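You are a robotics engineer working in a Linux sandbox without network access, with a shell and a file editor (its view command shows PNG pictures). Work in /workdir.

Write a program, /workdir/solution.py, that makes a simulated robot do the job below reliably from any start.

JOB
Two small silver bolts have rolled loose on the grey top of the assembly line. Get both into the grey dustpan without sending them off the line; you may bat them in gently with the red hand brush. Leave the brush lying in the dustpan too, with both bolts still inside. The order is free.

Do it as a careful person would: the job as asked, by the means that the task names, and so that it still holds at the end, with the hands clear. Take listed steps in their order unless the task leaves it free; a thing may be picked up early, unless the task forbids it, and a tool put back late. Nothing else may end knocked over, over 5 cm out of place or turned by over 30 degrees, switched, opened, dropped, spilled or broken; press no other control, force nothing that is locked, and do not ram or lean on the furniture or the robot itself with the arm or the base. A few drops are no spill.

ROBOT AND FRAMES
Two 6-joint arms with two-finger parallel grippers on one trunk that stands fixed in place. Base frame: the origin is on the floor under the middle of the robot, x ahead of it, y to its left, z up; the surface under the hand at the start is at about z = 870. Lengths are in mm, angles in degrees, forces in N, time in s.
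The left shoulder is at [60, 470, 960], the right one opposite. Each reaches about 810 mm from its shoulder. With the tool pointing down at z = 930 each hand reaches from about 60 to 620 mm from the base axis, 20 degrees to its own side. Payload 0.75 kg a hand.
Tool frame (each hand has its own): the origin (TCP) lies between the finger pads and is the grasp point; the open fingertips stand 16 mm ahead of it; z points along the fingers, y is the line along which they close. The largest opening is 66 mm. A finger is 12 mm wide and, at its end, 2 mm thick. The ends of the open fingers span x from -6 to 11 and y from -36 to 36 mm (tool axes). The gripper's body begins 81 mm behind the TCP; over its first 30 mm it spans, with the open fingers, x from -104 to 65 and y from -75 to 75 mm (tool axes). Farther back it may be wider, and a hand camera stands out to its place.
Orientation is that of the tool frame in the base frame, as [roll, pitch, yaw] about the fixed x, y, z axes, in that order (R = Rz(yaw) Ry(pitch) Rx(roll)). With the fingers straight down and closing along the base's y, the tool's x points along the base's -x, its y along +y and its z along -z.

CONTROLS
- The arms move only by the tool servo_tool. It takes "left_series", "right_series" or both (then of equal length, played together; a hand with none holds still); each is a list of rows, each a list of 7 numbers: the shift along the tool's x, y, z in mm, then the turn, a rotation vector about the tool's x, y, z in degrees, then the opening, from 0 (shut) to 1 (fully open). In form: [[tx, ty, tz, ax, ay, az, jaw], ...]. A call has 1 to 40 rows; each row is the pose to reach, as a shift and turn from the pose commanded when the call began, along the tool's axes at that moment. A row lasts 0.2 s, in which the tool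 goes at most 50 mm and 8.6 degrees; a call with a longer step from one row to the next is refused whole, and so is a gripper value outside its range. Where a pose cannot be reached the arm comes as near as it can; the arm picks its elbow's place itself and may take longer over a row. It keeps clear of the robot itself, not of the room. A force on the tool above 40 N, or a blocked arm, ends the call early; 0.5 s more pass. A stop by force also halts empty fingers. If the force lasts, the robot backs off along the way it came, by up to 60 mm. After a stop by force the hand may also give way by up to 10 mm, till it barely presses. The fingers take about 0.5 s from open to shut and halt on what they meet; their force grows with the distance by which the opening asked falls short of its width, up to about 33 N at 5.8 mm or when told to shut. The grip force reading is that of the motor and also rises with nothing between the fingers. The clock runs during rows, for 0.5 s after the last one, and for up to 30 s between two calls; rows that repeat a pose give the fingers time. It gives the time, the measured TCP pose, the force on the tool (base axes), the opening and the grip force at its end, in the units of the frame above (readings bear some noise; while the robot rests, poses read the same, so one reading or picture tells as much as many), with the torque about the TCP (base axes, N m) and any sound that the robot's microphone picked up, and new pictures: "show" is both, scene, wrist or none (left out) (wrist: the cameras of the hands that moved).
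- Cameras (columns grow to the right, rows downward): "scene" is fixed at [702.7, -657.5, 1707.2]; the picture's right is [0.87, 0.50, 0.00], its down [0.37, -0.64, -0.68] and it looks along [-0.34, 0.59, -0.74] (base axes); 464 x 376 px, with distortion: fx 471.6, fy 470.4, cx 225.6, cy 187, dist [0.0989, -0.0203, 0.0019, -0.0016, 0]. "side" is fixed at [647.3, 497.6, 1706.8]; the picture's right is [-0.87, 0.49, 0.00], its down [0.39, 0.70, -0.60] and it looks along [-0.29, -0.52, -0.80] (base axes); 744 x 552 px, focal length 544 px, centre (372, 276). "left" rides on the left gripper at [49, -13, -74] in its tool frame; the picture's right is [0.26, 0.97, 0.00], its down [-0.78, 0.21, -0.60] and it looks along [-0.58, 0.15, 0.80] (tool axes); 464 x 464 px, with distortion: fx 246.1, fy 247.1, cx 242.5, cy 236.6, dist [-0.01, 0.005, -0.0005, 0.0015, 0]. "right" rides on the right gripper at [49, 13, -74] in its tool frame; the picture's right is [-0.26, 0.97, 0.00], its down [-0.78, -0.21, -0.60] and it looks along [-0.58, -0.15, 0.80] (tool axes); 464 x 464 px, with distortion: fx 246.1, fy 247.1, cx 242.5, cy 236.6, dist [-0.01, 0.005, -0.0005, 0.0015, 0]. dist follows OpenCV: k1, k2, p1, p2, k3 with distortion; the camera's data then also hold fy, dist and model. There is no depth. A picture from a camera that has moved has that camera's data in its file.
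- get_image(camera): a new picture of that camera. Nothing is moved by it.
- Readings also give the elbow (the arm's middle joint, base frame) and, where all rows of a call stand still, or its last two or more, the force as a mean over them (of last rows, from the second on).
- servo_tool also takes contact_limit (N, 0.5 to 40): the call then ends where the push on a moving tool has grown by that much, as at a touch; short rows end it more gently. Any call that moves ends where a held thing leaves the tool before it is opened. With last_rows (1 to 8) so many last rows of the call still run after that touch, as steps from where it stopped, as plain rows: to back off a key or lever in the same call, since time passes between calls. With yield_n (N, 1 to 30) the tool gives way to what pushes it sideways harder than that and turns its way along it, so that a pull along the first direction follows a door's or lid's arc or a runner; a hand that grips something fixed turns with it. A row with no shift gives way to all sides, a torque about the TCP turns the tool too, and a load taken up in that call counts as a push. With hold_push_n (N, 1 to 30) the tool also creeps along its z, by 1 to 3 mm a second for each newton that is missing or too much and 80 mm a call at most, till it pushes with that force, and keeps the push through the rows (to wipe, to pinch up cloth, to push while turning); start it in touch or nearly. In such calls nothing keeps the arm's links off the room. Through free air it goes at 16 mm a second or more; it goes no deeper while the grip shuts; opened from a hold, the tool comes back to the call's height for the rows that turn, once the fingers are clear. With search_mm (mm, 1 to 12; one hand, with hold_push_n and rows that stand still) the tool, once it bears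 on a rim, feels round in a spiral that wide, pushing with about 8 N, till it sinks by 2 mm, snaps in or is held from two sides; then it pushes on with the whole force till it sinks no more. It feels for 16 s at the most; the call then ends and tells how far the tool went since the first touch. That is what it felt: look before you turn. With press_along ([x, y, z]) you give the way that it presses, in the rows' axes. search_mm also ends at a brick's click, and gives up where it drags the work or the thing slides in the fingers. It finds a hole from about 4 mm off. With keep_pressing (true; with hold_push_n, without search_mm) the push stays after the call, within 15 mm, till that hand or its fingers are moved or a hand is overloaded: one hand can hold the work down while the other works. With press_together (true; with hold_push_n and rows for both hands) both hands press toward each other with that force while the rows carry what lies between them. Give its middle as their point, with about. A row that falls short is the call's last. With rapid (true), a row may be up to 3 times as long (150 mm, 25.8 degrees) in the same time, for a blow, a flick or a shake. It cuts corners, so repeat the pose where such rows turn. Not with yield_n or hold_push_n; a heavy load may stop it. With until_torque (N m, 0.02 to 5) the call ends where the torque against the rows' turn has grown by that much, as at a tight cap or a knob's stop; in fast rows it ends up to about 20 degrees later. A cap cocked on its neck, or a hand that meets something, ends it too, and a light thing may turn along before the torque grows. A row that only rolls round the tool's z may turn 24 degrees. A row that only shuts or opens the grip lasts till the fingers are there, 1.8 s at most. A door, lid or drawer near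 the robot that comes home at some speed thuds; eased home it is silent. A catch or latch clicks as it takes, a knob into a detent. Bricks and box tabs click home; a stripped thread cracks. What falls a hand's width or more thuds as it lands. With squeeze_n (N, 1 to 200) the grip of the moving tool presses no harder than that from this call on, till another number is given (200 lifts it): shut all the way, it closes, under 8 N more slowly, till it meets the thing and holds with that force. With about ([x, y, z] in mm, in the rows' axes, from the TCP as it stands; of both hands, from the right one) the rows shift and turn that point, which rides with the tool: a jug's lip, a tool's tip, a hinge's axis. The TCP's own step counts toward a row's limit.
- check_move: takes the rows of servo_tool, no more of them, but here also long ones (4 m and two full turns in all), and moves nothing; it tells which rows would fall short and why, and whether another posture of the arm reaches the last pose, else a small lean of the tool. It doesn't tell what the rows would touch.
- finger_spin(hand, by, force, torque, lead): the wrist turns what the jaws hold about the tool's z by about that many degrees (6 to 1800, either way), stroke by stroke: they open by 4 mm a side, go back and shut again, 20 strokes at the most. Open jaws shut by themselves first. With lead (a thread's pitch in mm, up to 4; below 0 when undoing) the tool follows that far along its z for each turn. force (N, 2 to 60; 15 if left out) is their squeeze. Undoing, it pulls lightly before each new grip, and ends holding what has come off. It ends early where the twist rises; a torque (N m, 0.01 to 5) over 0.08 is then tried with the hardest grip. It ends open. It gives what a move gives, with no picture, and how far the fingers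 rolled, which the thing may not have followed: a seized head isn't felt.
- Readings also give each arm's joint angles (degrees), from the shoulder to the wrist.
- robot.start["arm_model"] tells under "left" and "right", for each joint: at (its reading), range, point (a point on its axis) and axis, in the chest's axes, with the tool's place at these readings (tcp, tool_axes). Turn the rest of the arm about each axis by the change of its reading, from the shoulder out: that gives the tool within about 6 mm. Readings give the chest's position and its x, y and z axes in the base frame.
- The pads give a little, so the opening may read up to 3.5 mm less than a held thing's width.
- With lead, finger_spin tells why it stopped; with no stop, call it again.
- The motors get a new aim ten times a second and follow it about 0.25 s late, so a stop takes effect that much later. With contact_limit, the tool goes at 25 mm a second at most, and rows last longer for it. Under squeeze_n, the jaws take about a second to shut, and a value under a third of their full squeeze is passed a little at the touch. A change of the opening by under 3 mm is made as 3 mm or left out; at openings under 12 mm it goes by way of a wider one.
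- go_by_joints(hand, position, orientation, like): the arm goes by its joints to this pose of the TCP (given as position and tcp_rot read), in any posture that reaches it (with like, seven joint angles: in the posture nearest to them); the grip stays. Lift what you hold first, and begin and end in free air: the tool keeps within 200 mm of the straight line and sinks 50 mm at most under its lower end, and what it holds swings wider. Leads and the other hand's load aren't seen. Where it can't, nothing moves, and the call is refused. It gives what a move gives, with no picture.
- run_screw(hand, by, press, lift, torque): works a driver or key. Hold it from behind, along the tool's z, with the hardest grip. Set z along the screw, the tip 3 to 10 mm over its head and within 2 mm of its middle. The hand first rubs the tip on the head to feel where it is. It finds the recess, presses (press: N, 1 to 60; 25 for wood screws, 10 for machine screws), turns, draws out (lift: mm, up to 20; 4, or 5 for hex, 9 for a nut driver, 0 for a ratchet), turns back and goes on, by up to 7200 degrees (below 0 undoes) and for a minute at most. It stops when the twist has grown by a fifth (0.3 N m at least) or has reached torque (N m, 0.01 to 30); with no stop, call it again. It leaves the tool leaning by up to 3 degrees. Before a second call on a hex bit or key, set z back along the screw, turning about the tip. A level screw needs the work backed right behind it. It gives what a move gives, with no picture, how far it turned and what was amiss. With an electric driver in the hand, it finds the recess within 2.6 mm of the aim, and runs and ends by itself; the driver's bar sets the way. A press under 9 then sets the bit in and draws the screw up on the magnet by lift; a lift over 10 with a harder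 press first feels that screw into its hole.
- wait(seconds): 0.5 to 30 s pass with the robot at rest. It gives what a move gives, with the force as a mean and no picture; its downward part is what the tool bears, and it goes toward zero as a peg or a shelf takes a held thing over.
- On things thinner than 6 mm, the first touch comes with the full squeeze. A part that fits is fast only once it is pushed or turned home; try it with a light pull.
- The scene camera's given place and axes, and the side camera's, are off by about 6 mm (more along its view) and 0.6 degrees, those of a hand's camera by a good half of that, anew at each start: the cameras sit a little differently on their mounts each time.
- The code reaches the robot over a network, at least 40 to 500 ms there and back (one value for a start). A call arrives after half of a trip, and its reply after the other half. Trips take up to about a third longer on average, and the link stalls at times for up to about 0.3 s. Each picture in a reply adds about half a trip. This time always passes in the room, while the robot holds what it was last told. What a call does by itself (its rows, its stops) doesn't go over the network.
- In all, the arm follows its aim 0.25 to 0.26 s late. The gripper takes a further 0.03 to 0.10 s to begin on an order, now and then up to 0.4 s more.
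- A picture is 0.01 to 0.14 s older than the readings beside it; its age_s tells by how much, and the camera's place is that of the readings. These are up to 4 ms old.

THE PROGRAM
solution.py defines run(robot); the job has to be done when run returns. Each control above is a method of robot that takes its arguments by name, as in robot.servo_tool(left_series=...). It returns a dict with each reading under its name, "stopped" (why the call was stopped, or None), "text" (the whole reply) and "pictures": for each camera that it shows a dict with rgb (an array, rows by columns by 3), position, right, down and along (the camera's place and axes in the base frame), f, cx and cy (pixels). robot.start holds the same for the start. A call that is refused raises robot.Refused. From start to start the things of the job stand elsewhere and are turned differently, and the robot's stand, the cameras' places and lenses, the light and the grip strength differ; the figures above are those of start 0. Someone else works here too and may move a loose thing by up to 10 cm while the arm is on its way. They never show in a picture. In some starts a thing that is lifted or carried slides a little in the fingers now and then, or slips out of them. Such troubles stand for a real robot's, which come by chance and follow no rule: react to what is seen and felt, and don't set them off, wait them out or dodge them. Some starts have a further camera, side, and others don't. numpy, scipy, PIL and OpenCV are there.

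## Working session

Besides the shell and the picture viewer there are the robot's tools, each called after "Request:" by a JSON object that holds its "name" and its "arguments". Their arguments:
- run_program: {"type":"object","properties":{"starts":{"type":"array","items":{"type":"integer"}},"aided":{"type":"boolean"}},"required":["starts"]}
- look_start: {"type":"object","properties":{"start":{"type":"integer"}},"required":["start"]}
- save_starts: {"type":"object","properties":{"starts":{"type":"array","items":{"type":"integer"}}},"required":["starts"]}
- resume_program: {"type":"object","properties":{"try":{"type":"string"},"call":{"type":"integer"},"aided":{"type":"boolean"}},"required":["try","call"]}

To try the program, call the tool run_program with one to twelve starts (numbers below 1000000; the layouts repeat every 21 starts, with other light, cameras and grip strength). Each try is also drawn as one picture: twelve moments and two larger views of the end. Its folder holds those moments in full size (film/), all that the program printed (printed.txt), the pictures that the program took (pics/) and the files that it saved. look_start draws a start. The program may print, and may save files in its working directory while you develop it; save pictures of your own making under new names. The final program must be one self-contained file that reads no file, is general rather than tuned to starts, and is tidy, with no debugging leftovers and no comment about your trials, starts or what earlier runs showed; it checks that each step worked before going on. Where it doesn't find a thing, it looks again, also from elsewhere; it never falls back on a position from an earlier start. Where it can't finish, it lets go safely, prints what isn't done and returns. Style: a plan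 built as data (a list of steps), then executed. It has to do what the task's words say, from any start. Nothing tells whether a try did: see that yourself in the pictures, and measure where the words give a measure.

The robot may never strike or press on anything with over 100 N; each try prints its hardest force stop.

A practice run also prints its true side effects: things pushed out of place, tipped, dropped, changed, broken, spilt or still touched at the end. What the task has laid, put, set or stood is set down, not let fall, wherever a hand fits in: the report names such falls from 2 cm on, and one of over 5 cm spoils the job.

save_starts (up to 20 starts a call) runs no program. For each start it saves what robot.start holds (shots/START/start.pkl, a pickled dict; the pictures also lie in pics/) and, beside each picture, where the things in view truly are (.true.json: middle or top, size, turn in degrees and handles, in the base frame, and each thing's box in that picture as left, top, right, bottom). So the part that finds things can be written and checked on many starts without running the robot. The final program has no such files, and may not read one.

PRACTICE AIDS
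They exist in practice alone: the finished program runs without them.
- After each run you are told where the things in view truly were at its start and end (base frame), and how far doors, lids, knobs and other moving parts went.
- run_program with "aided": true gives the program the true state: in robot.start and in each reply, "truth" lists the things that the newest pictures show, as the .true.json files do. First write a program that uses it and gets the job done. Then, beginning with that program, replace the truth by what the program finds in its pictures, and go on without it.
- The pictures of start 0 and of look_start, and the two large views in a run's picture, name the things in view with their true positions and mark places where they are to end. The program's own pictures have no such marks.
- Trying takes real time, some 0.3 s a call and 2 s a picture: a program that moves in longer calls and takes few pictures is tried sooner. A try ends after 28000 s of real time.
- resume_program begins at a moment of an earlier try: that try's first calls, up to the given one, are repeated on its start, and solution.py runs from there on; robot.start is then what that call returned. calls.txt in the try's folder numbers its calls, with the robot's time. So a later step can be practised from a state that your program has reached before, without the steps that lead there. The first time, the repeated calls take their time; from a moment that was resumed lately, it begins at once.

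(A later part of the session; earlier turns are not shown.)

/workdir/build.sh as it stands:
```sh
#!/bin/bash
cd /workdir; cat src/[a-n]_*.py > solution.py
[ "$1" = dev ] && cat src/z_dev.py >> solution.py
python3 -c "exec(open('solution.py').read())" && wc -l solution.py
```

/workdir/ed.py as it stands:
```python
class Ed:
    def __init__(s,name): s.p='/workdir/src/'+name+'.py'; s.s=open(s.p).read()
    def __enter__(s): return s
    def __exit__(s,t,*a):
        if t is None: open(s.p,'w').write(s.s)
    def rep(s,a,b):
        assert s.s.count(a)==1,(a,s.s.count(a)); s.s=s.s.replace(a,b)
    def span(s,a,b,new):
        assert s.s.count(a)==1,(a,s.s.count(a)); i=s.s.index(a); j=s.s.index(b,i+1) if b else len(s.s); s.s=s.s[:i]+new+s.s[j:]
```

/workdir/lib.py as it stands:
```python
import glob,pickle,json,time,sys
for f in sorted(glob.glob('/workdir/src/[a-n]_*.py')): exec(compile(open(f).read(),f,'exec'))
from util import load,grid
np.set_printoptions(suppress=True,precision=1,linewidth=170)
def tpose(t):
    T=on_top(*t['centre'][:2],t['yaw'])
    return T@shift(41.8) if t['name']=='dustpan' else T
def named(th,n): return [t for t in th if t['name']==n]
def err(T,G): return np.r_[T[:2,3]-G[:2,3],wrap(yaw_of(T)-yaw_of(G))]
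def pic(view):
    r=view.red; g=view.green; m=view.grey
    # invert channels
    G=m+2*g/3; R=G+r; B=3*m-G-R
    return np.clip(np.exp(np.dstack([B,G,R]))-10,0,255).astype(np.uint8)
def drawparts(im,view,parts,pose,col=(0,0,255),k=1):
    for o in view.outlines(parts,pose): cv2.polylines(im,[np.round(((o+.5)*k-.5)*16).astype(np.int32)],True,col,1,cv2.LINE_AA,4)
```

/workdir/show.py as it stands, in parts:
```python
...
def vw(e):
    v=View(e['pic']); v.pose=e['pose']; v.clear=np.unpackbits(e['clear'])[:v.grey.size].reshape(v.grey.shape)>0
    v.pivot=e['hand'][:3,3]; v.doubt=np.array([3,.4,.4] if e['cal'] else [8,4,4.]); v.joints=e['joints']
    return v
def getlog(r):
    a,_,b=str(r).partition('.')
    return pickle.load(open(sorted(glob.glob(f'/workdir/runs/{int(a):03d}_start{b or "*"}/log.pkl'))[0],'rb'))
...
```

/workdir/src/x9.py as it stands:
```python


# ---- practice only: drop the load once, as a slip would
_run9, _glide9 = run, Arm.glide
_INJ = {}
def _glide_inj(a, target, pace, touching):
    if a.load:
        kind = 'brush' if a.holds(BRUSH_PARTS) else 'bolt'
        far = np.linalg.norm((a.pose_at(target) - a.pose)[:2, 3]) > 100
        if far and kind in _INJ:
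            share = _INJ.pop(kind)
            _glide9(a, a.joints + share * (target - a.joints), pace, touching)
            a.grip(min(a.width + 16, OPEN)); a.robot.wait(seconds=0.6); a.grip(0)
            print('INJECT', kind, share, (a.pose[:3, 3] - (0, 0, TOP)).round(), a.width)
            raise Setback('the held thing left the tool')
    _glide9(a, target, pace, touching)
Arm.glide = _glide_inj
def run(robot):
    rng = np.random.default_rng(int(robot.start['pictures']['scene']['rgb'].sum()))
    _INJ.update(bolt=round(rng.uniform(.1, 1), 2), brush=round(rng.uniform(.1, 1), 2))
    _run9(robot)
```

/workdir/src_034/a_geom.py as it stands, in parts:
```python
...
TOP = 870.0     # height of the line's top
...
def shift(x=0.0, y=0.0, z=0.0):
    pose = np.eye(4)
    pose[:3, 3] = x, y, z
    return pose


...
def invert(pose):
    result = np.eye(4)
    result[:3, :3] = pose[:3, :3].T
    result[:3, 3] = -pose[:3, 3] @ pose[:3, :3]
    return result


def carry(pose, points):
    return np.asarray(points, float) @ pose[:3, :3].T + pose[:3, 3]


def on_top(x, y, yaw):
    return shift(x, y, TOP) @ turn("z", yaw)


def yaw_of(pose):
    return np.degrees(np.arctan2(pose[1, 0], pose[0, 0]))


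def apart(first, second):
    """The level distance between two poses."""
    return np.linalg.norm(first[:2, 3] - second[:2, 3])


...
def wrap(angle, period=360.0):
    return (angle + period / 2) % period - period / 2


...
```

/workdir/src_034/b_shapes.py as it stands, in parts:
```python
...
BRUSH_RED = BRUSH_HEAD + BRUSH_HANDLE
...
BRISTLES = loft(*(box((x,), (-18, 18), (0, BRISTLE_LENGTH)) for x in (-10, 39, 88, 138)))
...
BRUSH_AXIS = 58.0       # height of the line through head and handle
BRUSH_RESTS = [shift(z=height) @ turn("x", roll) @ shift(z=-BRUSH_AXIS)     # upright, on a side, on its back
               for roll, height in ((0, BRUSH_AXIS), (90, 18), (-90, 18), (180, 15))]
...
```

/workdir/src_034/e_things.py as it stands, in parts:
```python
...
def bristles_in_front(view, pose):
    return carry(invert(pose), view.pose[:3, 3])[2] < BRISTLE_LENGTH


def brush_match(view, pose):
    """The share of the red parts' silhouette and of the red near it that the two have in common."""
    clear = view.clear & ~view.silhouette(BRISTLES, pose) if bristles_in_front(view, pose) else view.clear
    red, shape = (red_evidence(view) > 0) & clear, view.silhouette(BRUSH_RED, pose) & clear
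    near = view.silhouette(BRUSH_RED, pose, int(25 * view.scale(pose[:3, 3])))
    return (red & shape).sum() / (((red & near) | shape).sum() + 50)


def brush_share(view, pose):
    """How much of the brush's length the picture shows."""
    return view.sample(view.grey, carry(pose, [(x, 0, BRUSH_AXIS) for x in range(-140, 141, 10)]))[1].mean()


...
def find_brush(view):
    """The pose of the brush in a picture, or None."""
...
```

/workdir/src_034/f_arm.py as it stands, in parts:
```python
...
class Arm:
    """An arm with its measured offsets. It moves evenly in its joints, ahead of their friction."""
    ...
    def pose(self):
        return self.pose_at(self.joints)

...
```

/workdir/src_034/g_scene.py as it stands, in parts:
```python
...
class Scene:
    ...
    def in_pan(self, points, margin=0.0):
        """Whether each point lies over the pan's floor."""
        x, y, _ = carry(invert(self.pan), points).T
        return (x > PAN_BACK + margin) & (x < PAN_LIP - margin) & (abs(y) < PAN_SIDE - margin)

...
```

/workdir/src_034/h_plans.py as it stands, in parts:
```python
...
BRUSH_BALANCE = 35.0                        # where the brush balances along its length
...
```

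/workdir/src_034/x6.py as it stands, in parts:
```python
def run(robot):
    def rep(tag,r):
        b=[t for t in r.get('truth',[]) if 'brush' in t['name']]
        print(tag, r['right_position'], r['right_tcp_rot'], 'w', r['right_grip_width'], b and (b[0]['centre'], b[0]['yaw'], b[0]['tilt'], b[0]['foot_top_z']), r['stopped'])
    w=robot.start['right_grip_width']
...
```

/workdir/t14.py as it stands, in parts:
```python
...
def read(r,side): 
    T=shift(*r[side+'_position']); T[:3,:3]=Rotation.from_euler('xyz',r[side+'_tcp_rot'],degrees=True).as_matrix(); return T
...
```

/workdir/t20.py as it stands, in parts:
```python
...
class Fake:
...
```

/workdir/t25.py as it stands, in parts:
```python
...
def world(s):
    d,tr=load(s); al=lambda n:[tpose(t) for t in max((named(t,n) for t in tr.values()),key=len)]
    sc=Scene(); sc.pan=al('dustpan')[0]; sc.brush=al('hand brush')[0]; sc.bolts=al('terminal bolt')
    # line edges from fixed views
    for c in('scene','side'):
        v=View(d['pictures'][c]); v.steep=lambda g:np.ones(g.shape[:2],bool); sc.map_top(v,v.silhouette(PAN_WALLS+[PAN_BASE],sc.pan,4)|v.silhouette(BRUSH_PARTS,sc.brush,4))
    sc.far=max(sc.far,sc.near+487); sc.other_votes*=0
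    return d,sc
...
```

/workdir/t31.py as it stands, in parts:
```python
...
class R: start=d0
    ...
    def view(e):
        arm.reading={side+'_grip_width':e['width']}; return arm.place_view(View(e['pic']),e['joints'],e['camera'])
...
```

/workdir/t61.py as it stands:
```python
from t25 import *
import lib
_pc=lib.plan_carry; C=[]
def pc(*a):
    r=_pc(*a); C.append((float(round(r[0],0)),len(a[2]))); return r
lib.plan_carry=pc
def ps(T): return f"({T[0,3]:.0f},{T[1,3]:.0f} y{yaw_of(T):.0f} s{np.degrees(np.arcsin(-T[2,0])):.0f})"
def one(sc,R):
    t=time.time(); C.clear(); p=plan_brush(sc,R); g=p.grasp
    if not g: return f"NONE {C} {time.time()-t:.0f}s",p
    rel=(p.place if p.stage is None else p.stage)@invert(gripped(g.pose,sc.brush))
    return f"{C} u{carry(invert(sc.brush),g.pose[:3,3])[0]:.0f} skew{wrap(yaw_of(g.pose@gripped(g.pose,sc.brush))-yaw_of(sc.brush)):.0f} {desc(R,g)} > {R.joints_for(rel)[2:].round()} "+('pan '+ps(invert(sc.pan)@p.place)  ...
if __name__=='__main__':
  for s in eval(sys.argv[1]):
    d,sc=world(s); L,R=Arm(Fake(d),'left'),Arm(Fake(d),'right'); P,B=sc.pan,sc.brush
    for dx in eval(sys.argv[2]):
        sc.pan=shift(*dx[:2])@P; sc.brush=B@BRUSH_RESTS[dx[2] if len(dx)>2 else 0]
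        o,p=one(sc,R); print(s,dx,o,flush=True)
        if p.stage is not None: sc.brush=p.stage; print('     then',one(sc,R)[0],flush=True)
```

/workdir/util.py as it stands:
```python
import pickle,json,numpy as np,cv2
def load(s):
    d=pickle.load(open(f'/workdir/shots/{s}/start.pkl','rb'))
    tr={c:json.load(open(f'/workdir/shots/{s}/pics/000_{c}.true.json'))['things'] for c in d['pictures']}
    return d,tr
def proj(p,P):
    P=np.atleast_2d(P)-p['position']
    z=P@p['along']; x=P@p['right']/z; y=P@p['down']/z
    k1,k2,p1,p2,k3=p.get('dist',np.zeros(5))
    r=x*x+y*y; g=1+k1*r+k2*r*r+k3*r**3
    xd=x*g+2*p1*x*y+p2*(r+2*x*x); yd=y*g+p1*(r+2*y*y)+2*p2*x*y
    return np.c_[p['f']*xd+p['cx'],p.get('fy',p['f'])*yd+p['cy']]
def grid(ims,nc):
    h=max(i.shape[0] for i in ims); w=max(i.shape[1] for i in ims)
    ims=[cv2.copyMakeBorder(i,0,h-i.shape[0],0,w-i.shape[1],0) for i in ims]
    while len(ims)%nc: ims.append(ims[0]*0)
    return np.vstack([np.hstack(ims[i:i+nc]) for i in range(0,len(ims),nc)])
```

View /workdir/runs/035_start413/film.png

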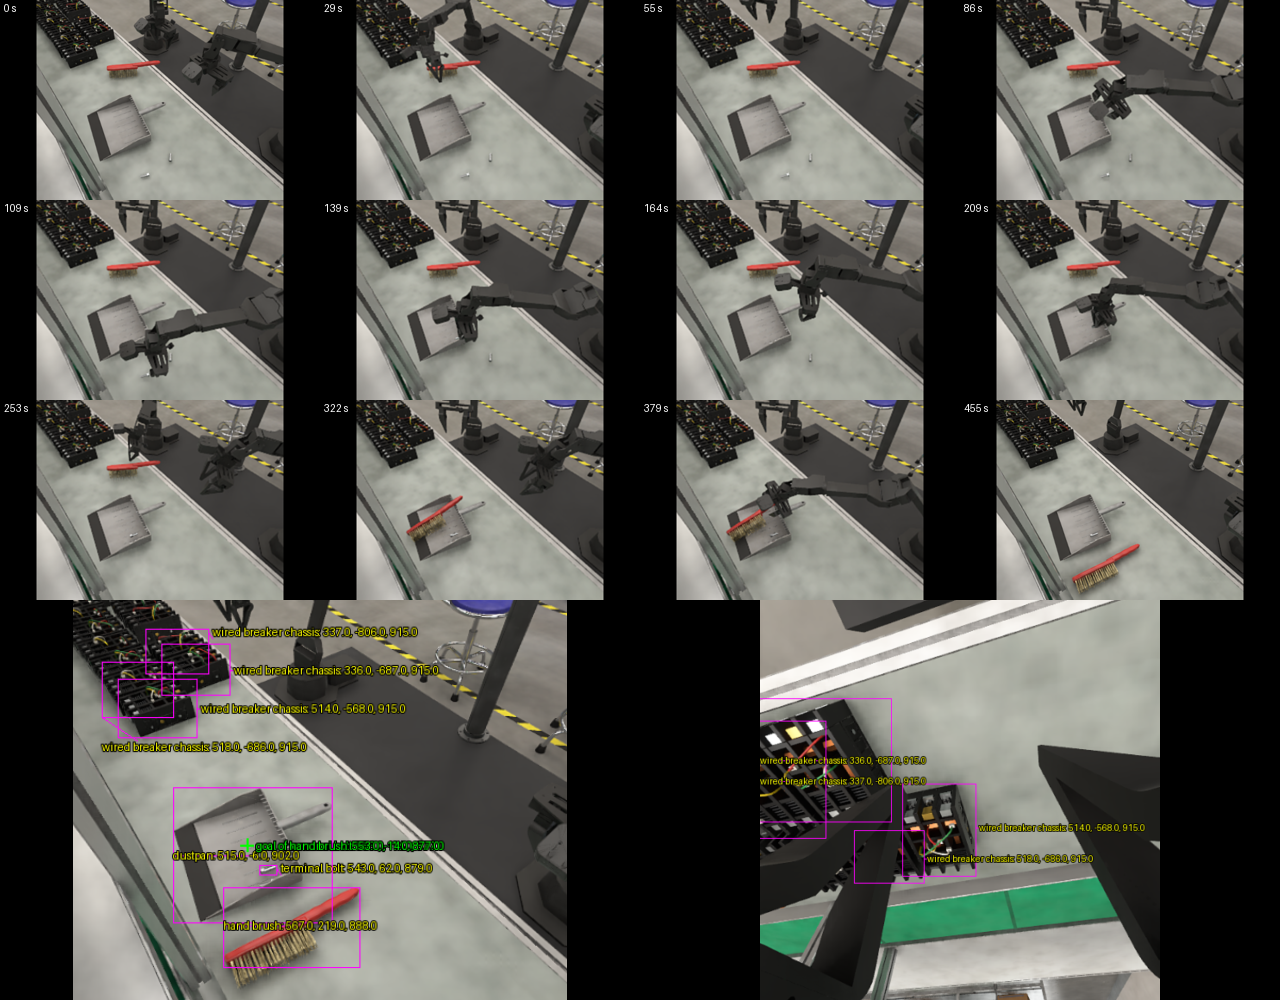

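```bash
cd /workdir; cat > t72.py <<'E'
from lib import *
from show import getlog,vw
ims=[]
for r,n0 in (('35.418',140),('35.413',112),('35.419',135)):
    L=getlog(r); k=0
    for i,e in enumerate(L):
        t=[t for t in e['truth'] or [] if 'brush' in t['name']]
        if e['n']>n0 and t and e['held'] is None and k<4:
            k+=1; v=vw(e); b=find_brush(v); im=e['pic']['rgb'][...,::-1].copy()
            if b is not None: drawparts(im,v,BRUSH_RED,b,(255,255,0)); drawparts(im,v,BRISTLES,b,(0,255,0))
            cv2.putText(im,f"{r} #{i}",(4,16),0,.5,(0,255,0),1); ims.append(im)
            print(r,i,t[0]['centre'],t[0]['yaw'],t[0]['tilt'],t[0]['foot_top_z'],None if b is None else (carry(b,(0,0,39)).round(),round(b[2,2],2),round(brush_match(v,b),2)))
g=grid(ims,4); cv2.imwrite('v/a.png',cv2.resize(g,None,fx=1500/g.shape[1],fy=1500/g.shape[1],interpolation=cv2.INTER_AREA))
E
python3 t72.py
```

```text
35.418 25 [620.0, -328.0, 900.0] 113.0 177 [853.0, 948.0] (array([ 640., -313.,  884.]), np.float64(-0.16), np.float64(0.7))
35.418 26 [620.0, -328.0, 900.0] 113.0 177 [853.0, 948.0] (array([ 640., -311.,  885.]), np.float64(-0.69), np.float64(0.78))
35.418 27 [620.0, -328.0, 900.0] 113.0 177 [853.0, 948.0] (array([ 638., -314.,  887.]), np.float64(-0.29), np.float64(0.72))
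35.418 28 [620.0, -328.0, 900.0] 113.0 177 [853.0, 948.0] None
35.413 21 [559.0, -32.0, 913.0] -3.0 90 [870.0, 955.0] (array([572., -10., 888.]), np.float64(0.0), np.float64(0.86))
35.413 22 [559.0, -32.0, 913.0] -3.0 90 [870.0, 955.0] (array([566., -39., 891.]), np.float64(0.48), np.float64(0.83))
35.413 23 [559.0, -32.0, 913.0] -3.0 90 [870.0, 955.0] (array([573.,  -8., 888.]), np.float64(0.0), np.float64(0.85))
35.413 24 [559.0, -32.0, 913.0] -3.0 90 [870.0, 955.0] (array([562., -30., 902.]), np.float64(0.42), np.float64(0.88))
35.419 25 [619.0, -26.0, 890.0] -72.0 81 [863.0, 917.0] (array([604., -16., 898.]), np.float64(0.24), np.float64(0.94))
35.419 26 [619.0, -26.0, 890.0] -72.0 81 [863.0, 917.0] (array([605., -14., 897.]), np.float64(0.24), np.float64(0.96))
35.419 27 [619.0, -26.0, 890.0] -72.0 81 [863.0, 917.0] (array([608., -13., 895.]), np.float64(0.23), np.float64(0.95))
35.419 28 [450.0, -219.0, 900.0] 102.0 177 [853.0, 948.0] (array([ 444., -209.,  904.]), np.float64(-1.0), np.float64(0.91))
```

View /workdir/v/a.png

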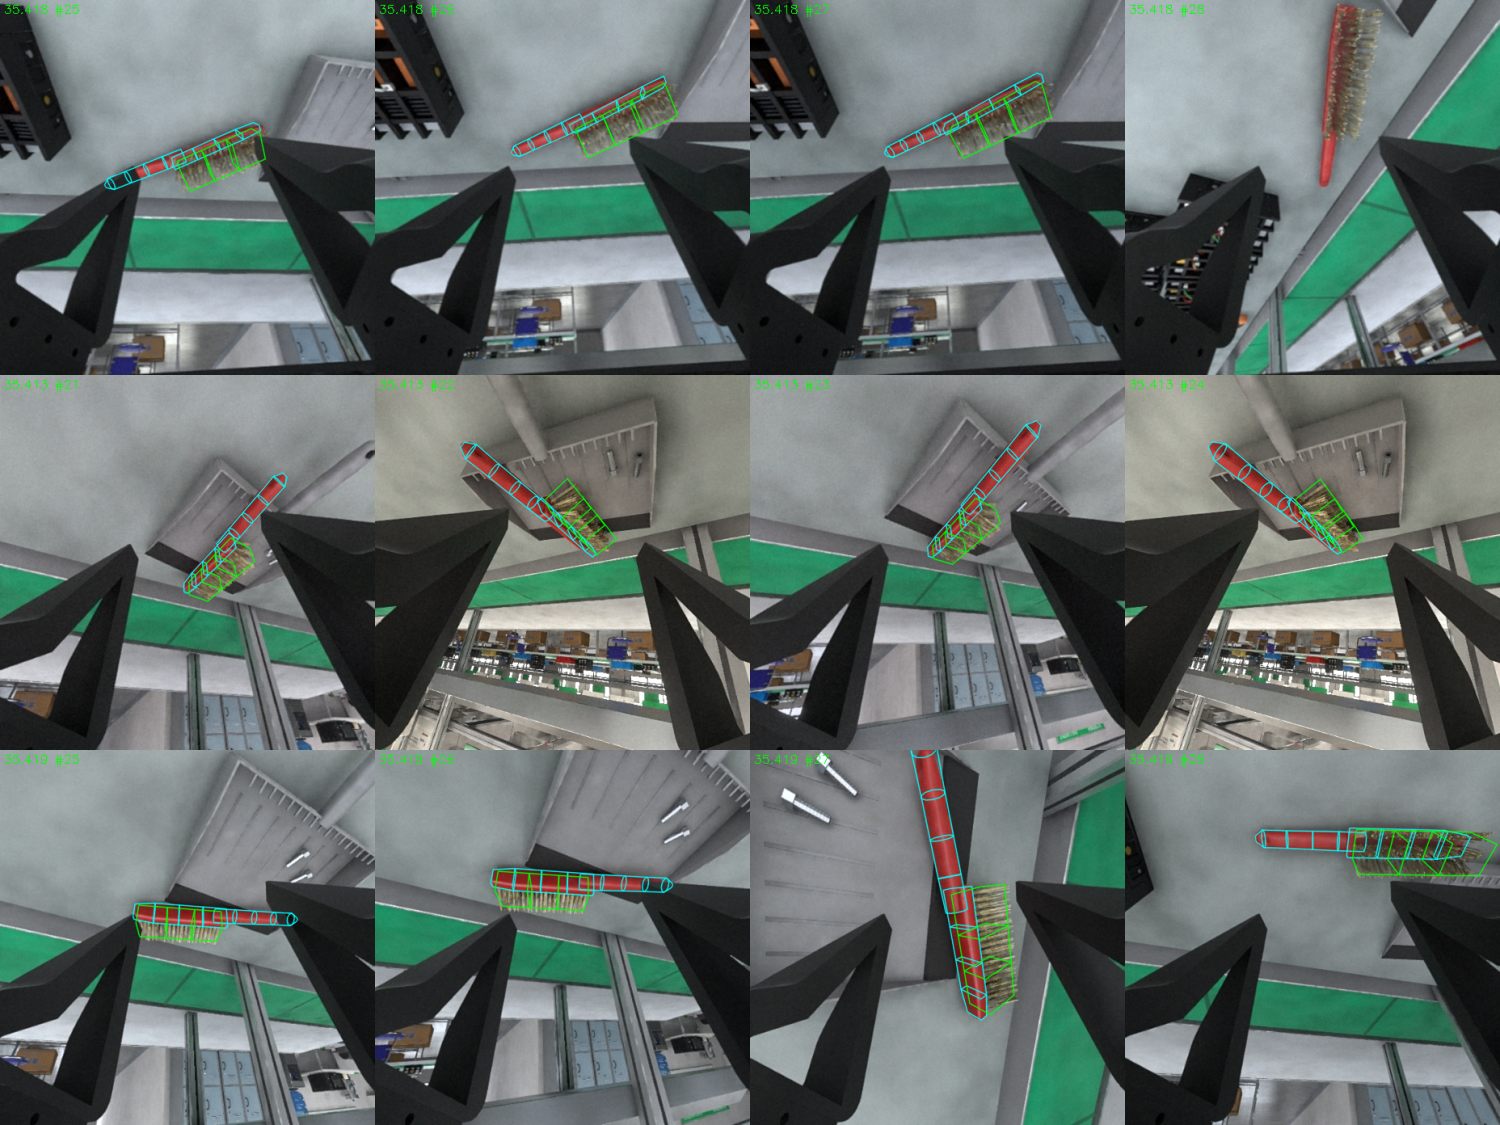

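```bash
cd /workdir; sed -n '/def cover/,/^def \|^class /p' src/c_view.py | head -40; grep -n "straw\|self.red" src/c_view.py; cat > t73.py <<'E'
from lib import *
from show import vw
import random
F,U=[],[]
for f in sorted(glob.glob('/workdir/runs/0[123]*_start*/log.pkl')):
    if int(f.split('/')[-2][:3])<20: continue
    try: L=pickle.load(open(f,'rb'))
    except Exception as x: continue
    k=0
    for i,e in enumerate(L):
        T={t['name']:t for t in e['truth'] or []}
        if 'hand brush' not in T or e['held'] is not None or e['other'][2] is not None or not e['cal'] or e['pan'] is None: continue
        t=T['hand brush']; v=vw(e)
        pan=T.get('dustpan')
        if pan: last=pan
        elif 'last' not in dir(): continue
        G=e['pan']@invert(tpose(last))
        if apart(e['pan'],tpose(last))>40 or t['centre'][2]<870: continue
        c=carry(G,t['centre']); B=on_top(*c[:2],t['yaw']+yaw_of(G))@shift(z=c[2]-TOP-58)
        if brush_share(v,B)<0.8: continue
        rec=(f.split('/')[-2],i,{k_:e[k_] for k_ in('pic','pose','clear','hand','cal','joints','pan')},c,t['yaw']+yaw_of(G),t['tilt'])
        if t['tilt']>45 and k<6: F.append(rec); k+=1
        elif t['tilt']<5 and random.random()<0.07: U.append(rec)
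print(len(F),len(U)); pickle.dump((F,U),open('brushset.pkl','wb'))
E
python3 t73.py; cat > t74.py <<'E'
from lib import *
from show import vw
import lib
F,U=pickle.load(open('brushset.pkl','rb'))
for name,S in (('fallen',F),('upright',U)):
    out=[];good=0;last=None
    for d,i,e,c,yaw,tilt in S:
        b=lib.find_brush(vw(e))
        if b is None: o='None'
        else:
            dc=np.linalg.norm(carry(b,(0,0,39))-c); dt=np.degrees(np.arccos(np.clip(b[2,2],-1,1)))-tilt
            ok=dc<20 and abs(dt)<25 and abs(wrap(yaw_of(b)-yaw))<12; good+=ok; o='.' if ok else f'({dc:.0f},{dt:.0f})'
        if name=='fallen' or o!='.': out.append((f'\n {d[:3]}.{d[9:]} t{tilt} z{c[2]-TOP:.0f}: ' if (d,tilt)!=last else '')+o); last=d,tilt
    print(name,good,'/',len(S),' '.join(out) if len(sys.argv)>1 else '')
E
time python3 t74.py v
```

```text
    def cover(self, layers, pose):
        """The evidence under a shape, to fractions of pixels. Each (parts, evidence) layer hides those before it."""
        outlines = [(index, outline) for index, (parts, _) in enumerate(layers)
                    for outline in self.outlines(parts, pose)]
        if not outlines:
            return 0.0
        corners = np.vstack([outline for _, outline in outlines])
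        low = np.clip(np.floor(corners.min(0)), 0, self.grey.shape[::-1]).astype(int)
        high = np.clip(np.ceil(corners.max(0)) + 1, 0, self.grey.shape[::-1]).astype(int)
        width, height = high - low
        if min(width, height) < 1:
            return 0.0
        fine = int(np.clip(300 / np.sqrt(width * height), 1, 8))
        masks = np.zeros((len(layers), height * fine, width * fine), np.uint8)
        for index, outline in outlines:
            corners = np.round(((outline - low + 0.5) * fine - 0.5) * 16).astype(np.int32)
            for under in range(index + 1):
                cv2.fillConvexPoly(masks[under], corners, 255 * (under == index), shift=4)
        window = np.s_[low[1]:high[1], low[0]:high[0]]
        return sum(float((evidence[window] * cv2.resize(mask, (width, height), interpolation=cv2.INTER_AREA)).sum())
                   for mask, (_, evidence) in zip(masks, layers)) / 255

    def without(self, parts, pose):
        """This view, blind where a shape stands in the way."""
        view = copy.copy(self)
        view.clear = self.clear & ~self.silhouette(parts, pose, 6)
        return view

    def erring(self, error):
        """How the world seems to move if the camera's height and tilt are off by the error."""
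        return shift(*self.pivot) @ nudge([0, 0, error[0], error[1], error[2], 0]) @ shift(*-self.pivot)


def climb(score, steps, rounds=2):
17:        self.red = colour[..., 0] - colour[..., 1]
18:        self.red -= np.median(self.red)
20:        self.straw = cv2.GaussianBlur(np.minimum(yellow - np.median(yellow), 2 * self.red + 0.1), (0, 0), 1.2)
46 20
fallen 26 / 46 
 020.48 t90 z18: . . 
 020.48 t89 z47: . 
 020.50 t78 z27: (24,12) 
 020.69 t90 z18: (4,-29) . . . . . 
 028.258 t90 z18: (39,0) (40,0) (40,0) (40,0) 
 028.300 t90 z18: (9,-28) . . . . . 
 033.300 t95 z45: . 
 035.412 t103 z23: . 
 035.412 t77 z35: (22,13) 
 035.413 t90 z43: (31,0) (27,-28) (33,0) . (33,-23) (32,0) 
 035.414 t90 z18: . (24,-36) . . . 
 035.414 t75 z22: . 
 035.416 t90 z45: (6,-51) 
 035.418 t177 z30: (21,-44) (18,-70) None . (22,-46) None 
 035.419 t81 z20: . . . 
 035.419 t167 z59: .
upright 19 / 20 
 026.215 t0 z39: None
real	0m34.584s
user	0m34.450s
sys	0m0.107s
```

```bash
cd /workdir; cat > e74.py <<'E'
from ed import Ed
with Ed('b_shapes') as e:
    e.rep("(180, 15))]","(180, 11))]")
with Ed('e_things') as e:
    e.rep('''    straw = np.minimum(np.clip(12 * (view.straw - 0.13), -0.5, 1) * view.clear, -red) / 2
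    layers = [(BRISTLES, straw), (BRUSH_RED, red)][::-1 if bristles_in_front(view, guess) else 1]
''','''    straw = np.minimum(np.clip(12 * (view.straw - 0.13), -0.5, 1) * view.clear, -red) / 2
    layers = [(BRISTLES, straw), (BRUSH_RED, red)]
    if bristles_in_front(view, guess):
        layers = [(BRUSH_RED, red), (BRISTLES, np.maximum(straw, KK * red) if KK else straw)]
''')
    e.rep("def red_evidence","KK=0\ndef red_evidence")
E
python3 e74.py; for k in 0 0.4 0.8; do sed -i "s/^KK=.*/KK=$k/" src/e_things.py; echo KK $k; python3 t74.py v | grep "fallen\|upright\|418\|419\|413"; done
```

```text
KK 0
fallen 25 / 46 
 035.413 t90 z43: (31,0) (27,-28) (33,0) . (33,-23) (32,0) 
 035.418 t177 z30: (25,-43) (18,-70) None (11,-34) (20,-42) None 
 035.419 t81 z20: . . . 
 035.419 t167 z59: .
upright 19 / 20 
KK 0.4
fallen 32 / 46 
 035.413 t90 z43: (31,0) (35,0) (33,0) (35,0) . (32,0) 
 035.418 t177 z30: . . None . . . 
 035.419 t81 z20: . . . 
 035.419 t167 z59: (44,13)
upright 19 / 20 
KK 0.8
fallen 34 / 46 
 035.413 t90 z43: (31,0) (36,0) (33,0) (35,0) (35,0) (32,0) 
 035.418 t177 z30: . . . . . . 
 035.419 t81 z20: . . . 
 035.419 t167 z59: .
upright 19 / 20 
```

```bash
cd /workdir; sed -i 's/random.random()<0.07/random.random()<0.6/' t73.py; python3 t73.py; for k in 0 0.8; do sed -i "s/^KK=.*/KK=$k/" src/e_things.py; echo KK $k; python3 t74.py v | sed -n '/upright/,$p' | tr '\n' ' '; echo; done
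```

```text
46 248
KK 0
upright 234 / 248   020.45 t0 z39: None None   020.47 t0 z39: None   025.153 t0 z39: None   026.211 t0 z39: None   027.213 t0 z39: None   027.234 t0 z39: None None   028.236 t0 z39: None   028.258 t0 z39: None   032.258 t0 z39: None   034.400 t0 z39: None   034.402 t0 z39: None   034.404 t0 z39: None 
KK 0.8
upright 234 / 248   020.45 t0 z39: None None   020.47 t0 z39: None   025.153 t0 z39: None   026.211 t0 z39: None   027.213 t0 z39: None   027.234 t0 z39: None None   028.236 t0 z39: None   028.258 t0 z39: None   032.258 t0 z39: None   034.400 t0 z39: None   034.402 t0 z39: None   034.404 t0 z39: None 
```

```bash
cd /workdir; cat > e75.py <<'E'
from ed import Ed
with Ed('e_things') as e:
    e.rep("KK=0.8\n","")
    e.rep('''    if bristles_in_front(view, guess):
        layers = [(BRUSH_RED, red), (BRISTLES, np.maximum(straw, KK * red) if KK else straw)]
''','''    if bristles_in_front(view, guess):      # the red shows between them
        layers = [(BRUSH_RED, red), (BRISTLES, np.maximum(straw, 0.8 * red))]
''')
with Ed('g_scene') as e:
    e.span('''        head = carry(self.brush, [(x, 0, BRUSH_AXIS) for x in (0, 35, 70)])''','''
    def move_pan''','''        middle, balance = carry(self.brush, [(x, 0, BRUSH_AXIS) for x in (0, BRUSH_BALANCE)])
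        return self.in_pan(middle, 5) and self.in_pan(balance, 5) and balance[2] < TOP + BRUSH_AXIS + 20
''')
with Ed('h_plans') as e:
    e.rep("BRUSH_BALANCE = 35.0                        # where the brush balances along its length\n","")
    e.rep("if np.linalg.norm(pose[:3, 3] - point) < 9:","if np.linalg.norm(pose[:3, 3] - point) < (9 if x > 0 else 18):")
with Ed('b_shapes') as e:
    e.rep("BRUSH_RESTS = [","BRUSH_BALANCE = 35.0    # where it balances along its length\nBRUSH_RESTS = [")
E
python3 e75.py; ./build.sh dev; cat > t75.py <<'E'
from t61 import *
for s,B in ((19,on_top(623,-319,115)@BRUSH_RESTS[3]),(20,on_top(444,-209,102)@BRUSH_RESTS[3]),(20,on_top(520,-250,10)@BRUSH_RESTS[3]),(20,on_top(560,-250,170)@BRUSH_RESTS[3]),(19,on_top(623,-319,115)@BRUSH_RESTS[1]),(19,on_top(600,-319,200)@BRUSH_RESTS[1]),(13,on_top(500,-250,-60)@BRUSH_RESTS[2]),(13,on_top(520,-250,150)@BRUSH_RESTS[2])):
    d,sc=world(s); R=Arm(Fake(d),'right'); sc.brush=B; P=sc.pan; sc.bolts=[P@shift(-20,70),P@shift(20,70)]
    o,p=one(sc,R); print(s,yaw_of(B).round(),B[2,2].round(),o,p.grasp and p.grasp.pose[2,3].round()-TOP)
E
python3 t75.py | cut -c1-200
```

```text
1831 solution.py
19 115.0 -1.0 [(241.0, 310), (185.0, 711), (123.0, 310)] u-40 skew7 lean 8 roll 0 q [32 -8 90 72] > [52. -8. 82. 88.] STAGE (597,-340 y105 s-0) 2s 22.0
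20 102.0 -1.0 [(117.0, 306)] u-36 skew0 lean 24 roll 0 q [ 96  27  62 -95] > [48.  0. 86. -3.] pan (-4,-38 y48 s19) 1s 23.0
20 10.0 -1.0 [(106.0, 306)] u-36 skew0 lean 24 roll 0 q [105 -14  37  29] > [48.  0. 86. -3.] pan (-4,-38 y48 s19) 1s 23.0
20 170.0 -1.0 [(inf, 306), (125.0, 879), (120.0, 306)] u-40 skew0 lean 0 roll 0 q [33  0 91 32] > [65. -0. 77. 63.] STAGE (531,-280 y135 s-0) 2s 21.0
19 115.0 0.0 [(241.0, 90), (97.0, 697), (222.0, 90)] u-40 skew0 lean 41 roll 30 q [57 43 70 43] > [44. 30. 63. 68.] pan (8,-99 y120 s6) 3s 35.0
19 -160.0 0.0 [(237.0, 90), (128.0, 695), (224.0, 90)] u-40 skew0 lean 21 roll -20 q [ 40 -20  81   4] > [ 47.  17.  63. -76.] pan (7,45 y-60 s15) 3s 33.0
13 -60.0 0.0 [(185.0, 85), (81.0, 514), (176.0, 85)] u-36 skew0 lean 26 roll 10 q [ 84 -28  65 114] > [57.  8. 76.  9.] pan (19,-93 y60 s15) 3s 29.0
13 150.0 0.0 [(208.0, 85), (89.0, 523), (190.0, 85)] u-36 skew0 lean 16 roll 0 q [  47   12   95 -133] > [39. -0. 93. 10.] pan (19,-93 y60 s15) 3s 23.0
```

```bash
cd /workdir; ./build.sh dev; cat src/x9.py >> solution.py; python3 -c "exec(open('solution.py').read())"
```

```text
1831 solution.py
```

Request:
{"name": "run_program", "arguments": {"starts": [413,418,415,421,422,424,427,431], "aided": true}}

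```text
start 413: the program ran to its end; ended at 1793 s after 653 calls; force stops 0; side effects: none; picture: runs/036_start413/film.png
truly, at the start (base frame, mm): terminal bolt middle [481.0, 231.0, 875.0], turned -133.0 degrees; dustpan middle [516.0, -4.0, 902.0], turned -12.0 degrees; terminal bolt middle [602.0, 231.0, 875.0], turned -22.0 degrees; hand brush middle [329.0, -274.0, 909.0], turned -30.0 degrees
truly, at the end (base frame, mm): terminal bolt middle [555.0, 64.0, 879.0], turned 171.0 degrees; dustpan middle [525.0, -2.0, 902.0], turned -12.0 degrees; terminal bolt middle [572.0, 97.0, 879.0], turned -16.0 degrees; hand brush middle [569.0, -72.0, 910.0], turned 58.0 degrees; wired breaker chassis middle [336.0, -687.0, 915.0], turned -89.0 degrees; wired breaker chassis middle [498.0, -575.0, 915.0], turned -88.0 degrees; wired breaker chassis middle [518.0, -686.0, 915.0], turned -92.0 degrees; wired breaker chassis middle [337.0, -806.0, 915.0], turned -89.0 degrees
INJECT bolt 0.55 [552. 102. 114.] 0.0
Setback in 'put one bolt in the dustpan': the held thing left the tool
Setback in 'put the other bolt in the dustpan': the fingers missed the bolt
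Setback in 'put the other bolt in the dustpan': no loose bolt was found
Setback in 'put the other bolt in the dustpan': no loose bolt was found
Setback in 'put the other bolt in the dustpan': no loose bolt was found
Setback in 'put the other bolt in the dustpan': no loose bolt was found
Setback in 'put the other bolt in the dustpan': no loose bolt was found
Setback in 'put the other bolt in the dustpan': no loose bolt was found
Setback in 'put the other bolt in the dustpan': no loose bolt was found
INJECT brush 0.93 [501. -98. 138.] 0.0
Setback in 'lay the brush in the dustpan': the held thing left the tool
Setback in 'lay the brush in the dustpan': the right arm stopped in row 10 (right hand): the held thing left the tool; the commanded pose is now the measured one
Not done: put the other bolt in the dustpan
pics 206 cpu 163

start 418: the program ran to its end; ended at 459 s after 175 calls; force stops 0; side effects: none; picture: runs/036_start418/film.png
truly, at the start (base frame, mm): terminal bolt middle [550.0, 173.0, 875.0], turned -20.0 degrees; dustpan middle [512.0, -40.0, 902.0], turned -4.0 degrees; terminal bolt middle [636.0, 225.0, 875.0], turned -48.0 degrees; hand brush middle [566.0, -345.0, 909.0], turned 100.0 degrees
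truly, at the end (base frame, mm): terminal bolt middle [552.0, 23.0, 879.0], turned -17.0 degrees; dustpan middle [512.0, -40.0, 902.0], turned -4.0 degrees; terminal bolt middle [552.0, -15.0, 879.0], turned -17.0 degrees; hand brush middle [527.0, -87.0, 911.0], turned 57.0 degrees; wired breaker chassis middle [336.0, -687.0, 915.0], turned -89.0 degrees; wired breaker chassis middle [514.0, -568.0, 915.0], turned -91.0 degrees; wired breaker chassis middle [518.0, -686.0, 915.0], turned -92.0 degrees; wired breaker chassis middle [337.0, -806.0, 915.0], turned -89.0 degrees
INJECT bolt 0.36 [597. 206. 117.] 0.0
Setback in 'put the other bolt in the dustpan': the held thing left the tool
INJECT brush 0.19 [ 557. -270.  147.] 0.0
Setback in 'lay the brush in the dustpan': the held thing left the tool
Both bolts and the brush lie in the dustpan.
pics 30 cpu 50

start 415: the program ran to its end; ended at 369 s after 149 calls; force stops 0; side effects: none; picture: runs/036_start415/film.png
truly, at the start (base frame, mm): terminal bolt middle [498.0, 244.0, 875.0], turned 54.0 degrees; dustpan middle [564.0, -15.0, 902.0], turned -1.0 degrees; terminal bolt middle [642.0, 317.0, 875.0], turned 74.0 degrees; hand brush middle [563.0, -304.0, 909.0], turned 155.0 degrees
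truly, at the end (base frame, mm): terminal bolt middle [601.0, 43.0, 879.0], turned -22.0 degrees; dustpan middle [564.0, -15.0, 902.0], turned -1.0 degrees; terminal bolt middle [576.0, 70.0, 879.0], turned 170.0 degrees; hand brush middle [656.0, -23.0, 901.0], turned -156.0 degrees; wired breaker chassis middle [386.0, -686.0, 915.0], turned -89.0 degrees; wired breaker chassis middle [564.0, -568.0, 915.0], turned -91.0 degrees; wired breaker chassis middle [568.0, -686.0, 915.0], turned -91.0 degrees; wired breaker chassis middle [388.0, -806.0, 915.0], turned -89.0 degrees
INJECT bolt 0.65 [615. 237. 123.] 0.0
Setback in 'put the other bolt in the dustpan': the held thing left the tool
INJECT brush 0.87 [ 558. -111.  170.] 0.0
Setback in 'lay the brush in the dustpan': the held thing left the tool
Both bolts and the brush lie in the dustpan.
pics 28 cpu 40

start 421: the program ran to its end; ended at 355 s after 150 calls; force stops 0; side effects: none; picture: runs/036_start421/film.png
truly, at the start (base frame, mm): terminal bolt middle [317.0, 210.0, 875.0], turned 117.0 degrees; dustpan middle [534.0, -44.0, 902.0], turned 9.0 degrees; terminal bolt middle [469.0, 291.0, 875.0], turned -19.0 degrees; hand brush middle [403.0, -323.0, 909.0], turned -21.0 degrees
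truly, at the end (base frame, mm): terminal bolt middle [582.0, 42.0, 879.0], turned 128.0 degrees; dustpan middle [534.0, -45.0, 902.0], turned 9.0 degrees; terminal bolt middle [559.0, 23.0, 879.0], turned -50.0 degrees; hand brush middle [535.0, -131.0, 923.0], turned 10.0 degrees; wired breaker chassis middle [336.0, -686.0, 915.0], turned -89.0 degrees; wired breaker chassis middle [514.0, -568.0, 915.0], turned -91.0 degrees; wired breaker chassis middle [518.0, -686.0, 915.0], turned -91.0 degrees; wired breaker chassis middle [338.0, -806.0, 915.0], turned -89.0 degrees
INJECT bolt 0.41 [520. 205.  85.] 0.0
Setback in 'put one bolt in the dustpan': the held thing left the tool
INJECT brush 0.95 [ 542. -141.  138.] 0.0
Setback in 'lay the brush in the dustpan': the held thing left the tool
Both bolts and the brush lie in the dustpan.
pics 29 cpu 47

start 422: the program ran to its end; ended at 351 s after 152 calls; force stops 0; side effects: none; picture: runs/036_start422/film.png
truly, at the start (base frame, mm): terminal bolt middle [628.0, 144.0, 875.0], turned -4.0 degrees; dustpan middle [524.0, -30.0, 902.0], turned 5.0 degrees; terminal bolt middle [690.0, 319.0, 875.0], turned 86.0 degrees; hand brush middle [638.0, -286.0, 909.0], turned 155.0 degrees
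truly, at the end (base frame, mm): terminal bolt middle [571.0, 40.0, 879.0], turned -74.0 degrees; dustpan middle [524.0, -30.0, 902.0], turned 5.0 degrees; terminal bolt middle [532.0, 56.0, 879.0], turned 177.0 degrees; hand brush middle [611.0, -16.0, 913.0], turned -127.0 degrees; wired breaker chassis middle [436.0, -687.0, 915.0], turned -89.0 degrees; wired breaker chassis middle [614.0, -568.0, 915.0], turned -91.0 degrees
INJECT bolt 0.17 [678. 265.  84.] 0.0
Setback in 'put the other bolt in the dustpan': the held thing left the tool
Both bolts and the brush lie in the dustpan.
pics 27 cpu 44

start 424: the program ran to its end; ended at 364 s after 159 calls; force stops 0; side effects: none; picture: runs/036_start424/film.png
truly, at the start (base frame, mm): terminal bolt middle [395.0, 292.0, 875.0], turned 43.0 degrees; dustpan middle [496.0, 36.0, 902.0], turned 4.0 degrees; terminal bolt middle [647.0, 210.0, 875.0], turned -43.0 degrees; hand brush middle [593.0, -245.0, 909.0], turned -21.0 degrees
truly, at the end (base frame, mm): terminal bolt middle [511.0, 132.0, 879.0], turned 96.0 degrees; dustpan middle [497.0, 36.0, 902.0], turned 4.0 degrees; terminal bolt middle [538.0, 88.0, 879.0], turned -42.0 degrees; hand brush middle [519.0, -28.0, 912.0], turned 52.0 degrees; wired breaker chassis middle [386.0, -637.0, 915.0], turned -89.0 degrees; wired breaker chassis middle [564.0, -518.0, 915.0], turned -91.0 degrees; wired breaker chassis middle [387.0, -756.0, 915.0], turned -89.0 degrees; wired breaker chassis middle [568.0, -636.0, 915.0], turned -92.0 degrees
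INJECT bolt 0.84 [469. 166.  94.] 0.0
Setback in 'put the other bolt in the dustpan': the held thing left the tool
Both bolts and the brush lie in the dustpan.
pics 30 cpu 45

start 427: the program ran to its end; ended at 471 s after 178 calls; force stops 0; side effects: none; picture: runs/036_start427/film.png
truly, at the start (base frame, mm): terminal bolt middle [575.0, 228.0, 875.0], turned 26.0 degrees; dustpan middle [559.0, 0.0, 902.0], turned 176.0 degrees; terminal bolt middle [645.0, 290.0, 875.0], turned 55.0 degrees; hand brush middle [495.0, -335.0, 909.0], turned -90.0 degrees
truly, at the end (base frame, mm): terminal bolt middle [526.0, 73.0, 879.0], turned 1.0 degrees; dustpan middle [557.0, -3.0, 902.0], turned 175.0 degrees; terminal bolt middle [557.0, -42.0, 878.0], turned -30.0 degrees; hand brush middle [482.0, -54.0, 928.0], turned 103.0 degrees; wired breaker chassis middle [386.0, -736.0, 915.0], turned -89.0 degrees; wired breaker chassis middle [564.0, -618.0, 915.0], turned -91.0 degrees
INJECT bolt 0.31 [602. 200.  90.] 0.0
Setback in 'put the other bolt in the dustpan': the held thing left the tool
INJECT brush 0.22 [ 513. -309.  138.] 0.0
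Setback in 'lay the brush in the dustpan': the held thing left the tool
Both bolts and the brush lie in the dustpan.
pics 30 cpu 38

start 431: the program ran to its end; ended at 606 s after 284 calls; force stops 0; side effects: none; picture: runs/036_start431/film.png
truly, at the start (base frame, mm): terminal bolt middle [649.0, 218.0, 875.0], turned 32.0 degrees; dustpan middle [482.0, -61.0, 902.0], turned -12.0 degrees; terminal bolt middle [549.0, 161.0, 875.0], turned -155.0 degrees; hand brush middle [634.0, -276.0, 909.0], turned 175.0 degrees
truly, at the end (base frame, mm): terminal bolt middle [515.0, 23.0, 879.0], turned 2.0 degrees; dustpan middle [482.0, -60.0, 902.0], turned -12.0 degrees; terminal bolt middle [521.0, -10.0, 879.0], turned 145.0 degrees; hand brush middle [673.0, -156.0, 888.0], turned 97.0 degrees; wired breaker chassis middle [436.0, -737.0, 915.0], turned -89.0 degrees; wired breaker chassis middle [614.0, -618.0, 915.0], turned -91.0 degrees
INJECT bolt 0.22 [618. 192.  99.] 0.0
Setback in 'put the other bolt in the dustpan': the held thing left the tool
INJECT brush 0.46 [ 586. -209.  127.] 0.0
Setback in 'lay the brush in the dustpan': the held thing left the tool
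Setback in 'lay the brush in the dustpan': the brush cannot be brought to the pan
Setback in 'lay the brush in the dustpan': the fingers missed the brush
Setback in 'lay the brush in the dustpan': the fingers missed the brush
Setback in 'lay the brush in the dustpan': the fingers missed the brush
Setback in 'lay the brush in the dustpan': the brush cannot be brought to the pan
Not done: lay the brush in the dustpan
pics 43 cpu 61
```

```bash
cd /workdir; awk '/SETBACK the held/{n++} n>=1' runs/036_start413/dev.txt | grep "TRUTH [td]\|plan_bolt\|let_go\|SETBACK\|study\|look #\|grip l 0" | sed 's/edges [0-9]* [0-9]*.*//' | cut -c1-150 | head -48
```

```text
[54 160] __init__ SETBACK the held thing left the tool
[55 162] grip l 0 -> 0.0 z 114.9 F 25
[63 178] TRUTH terminal bolt [563.  95. 879.] -16
[63 178] look #15 left recover lean 14
[63 178] study shown (484,235,0 y50) known 0+1 
[65 181] plan_bolt_grasp (484,235,0 y50) cost 9 [486. 238.  16.] lean 0 roll 0 open 37 q [-29.  31.  79.  -1.  71. -78.]
[69 189] look #16 left take_bolt lean 10
[69 189] study shown (483,238,0 y51) known 0+1 
[69 189] plan_bolt_grasp (483,238,0 y51) cost 9 [485. 240.  16.] lean 0 roll 0 open 37 q [-29.  30.  80.  -1.  71. -79.]
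[71 196] look #17 left take_bolt lean 0
[71 196] study shown (484,235,0 y46) known 0+1 
[71 196] plan_bolt_grasp (484,235,0 y46) cost 5 [486. 237.  16.] lean 0 roll 0 open 37 q [-29.  31.  79.  -1.  71. -74.]
[78 208] grip l 0 -> 6.4 z 16.3 F 8
[78 208] plan_bolt_release cost 27 [547.  65.  27.] lean 24 roll 0 open 22 q [-44.  51.  44.  14.  67. -37.] in pan [-20.   70.   15.2]
[84 226] TRUTH terminal bolt [539.  69. 931.] 172
[84 226] look #18 right watch_pan lean 32
[92 244] let_go [547.  65.  27.] lean 24 roll 0 open 22 q [-44.  51.  44.  14.  67. -37.]
[96 252] TRUTH terminal bolt [546.  62. 879.] 172
[96 252] look #19 left inspect_pan lean 26
[96 252] study shown (549,65,0 y-10) known 1+0 
[98 257] look #20 left search lean 2
[98 257] study shown (549,65,0 y-10) known 1+0 
[100 261] look #21 left search lean 18
[100 261] study shown  known 1+0 
[102 266] look #22 left search lean 2
[102 266] study shown  known 1+0 
[105 276] look #23 right search lean 2
[105 276] study shown  known 1+0 
[107 280] look #24 right search lean 18
[107 280] study shown (588,-514,0 y124) known 1+1 
[107 280] plan_bolt_grasp (588,-514,0 y124) cost 119 [ 589. -510.   18.] lean 30 roll 0 open 57 q [  6.  49.  51. -30.  93. 117.]
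[109 286] look #25 right take_bolt lean 10
[109 286] study shown (588,-514,0 y124) known 1+1 
[109 286] plan_bolt_grasp (588,-514,0 y124) cost 108 [ 589. -509.   18.] lean 35 roll 0 open 56 q [  8.  48.  55. -36.  89. 114.]
[112 297] look #26 right take_bolt lean 35
[112 297] study shown (588,-514,0 y124) known 1+1 
[112 297] plan_bolt_grasp (588,-514,0 y124) cost 97 [ 589. -509.   18.] lean 35 roll 0 open 57 q [  7.  52.  48. -34.  96. 118.]
[120 315] __init__ SETBACK the fingers missed the bolt
[130 337] look #27 right recover lean 6
[130 337] study shown  known 1+0 
[133 349] look #28 left search lean 2
[133 349] study shown (549,65,0 y-10) known 1+0 
[135 353] look #29 left search lean 18
[135 353] study shown  known 1+0 
[137 358] look #30 left search lean 2
[137 358] study shown  known 1+0 
[140 368] look #31 right search lean 2
[140 368] study shown  known 1+0 
```

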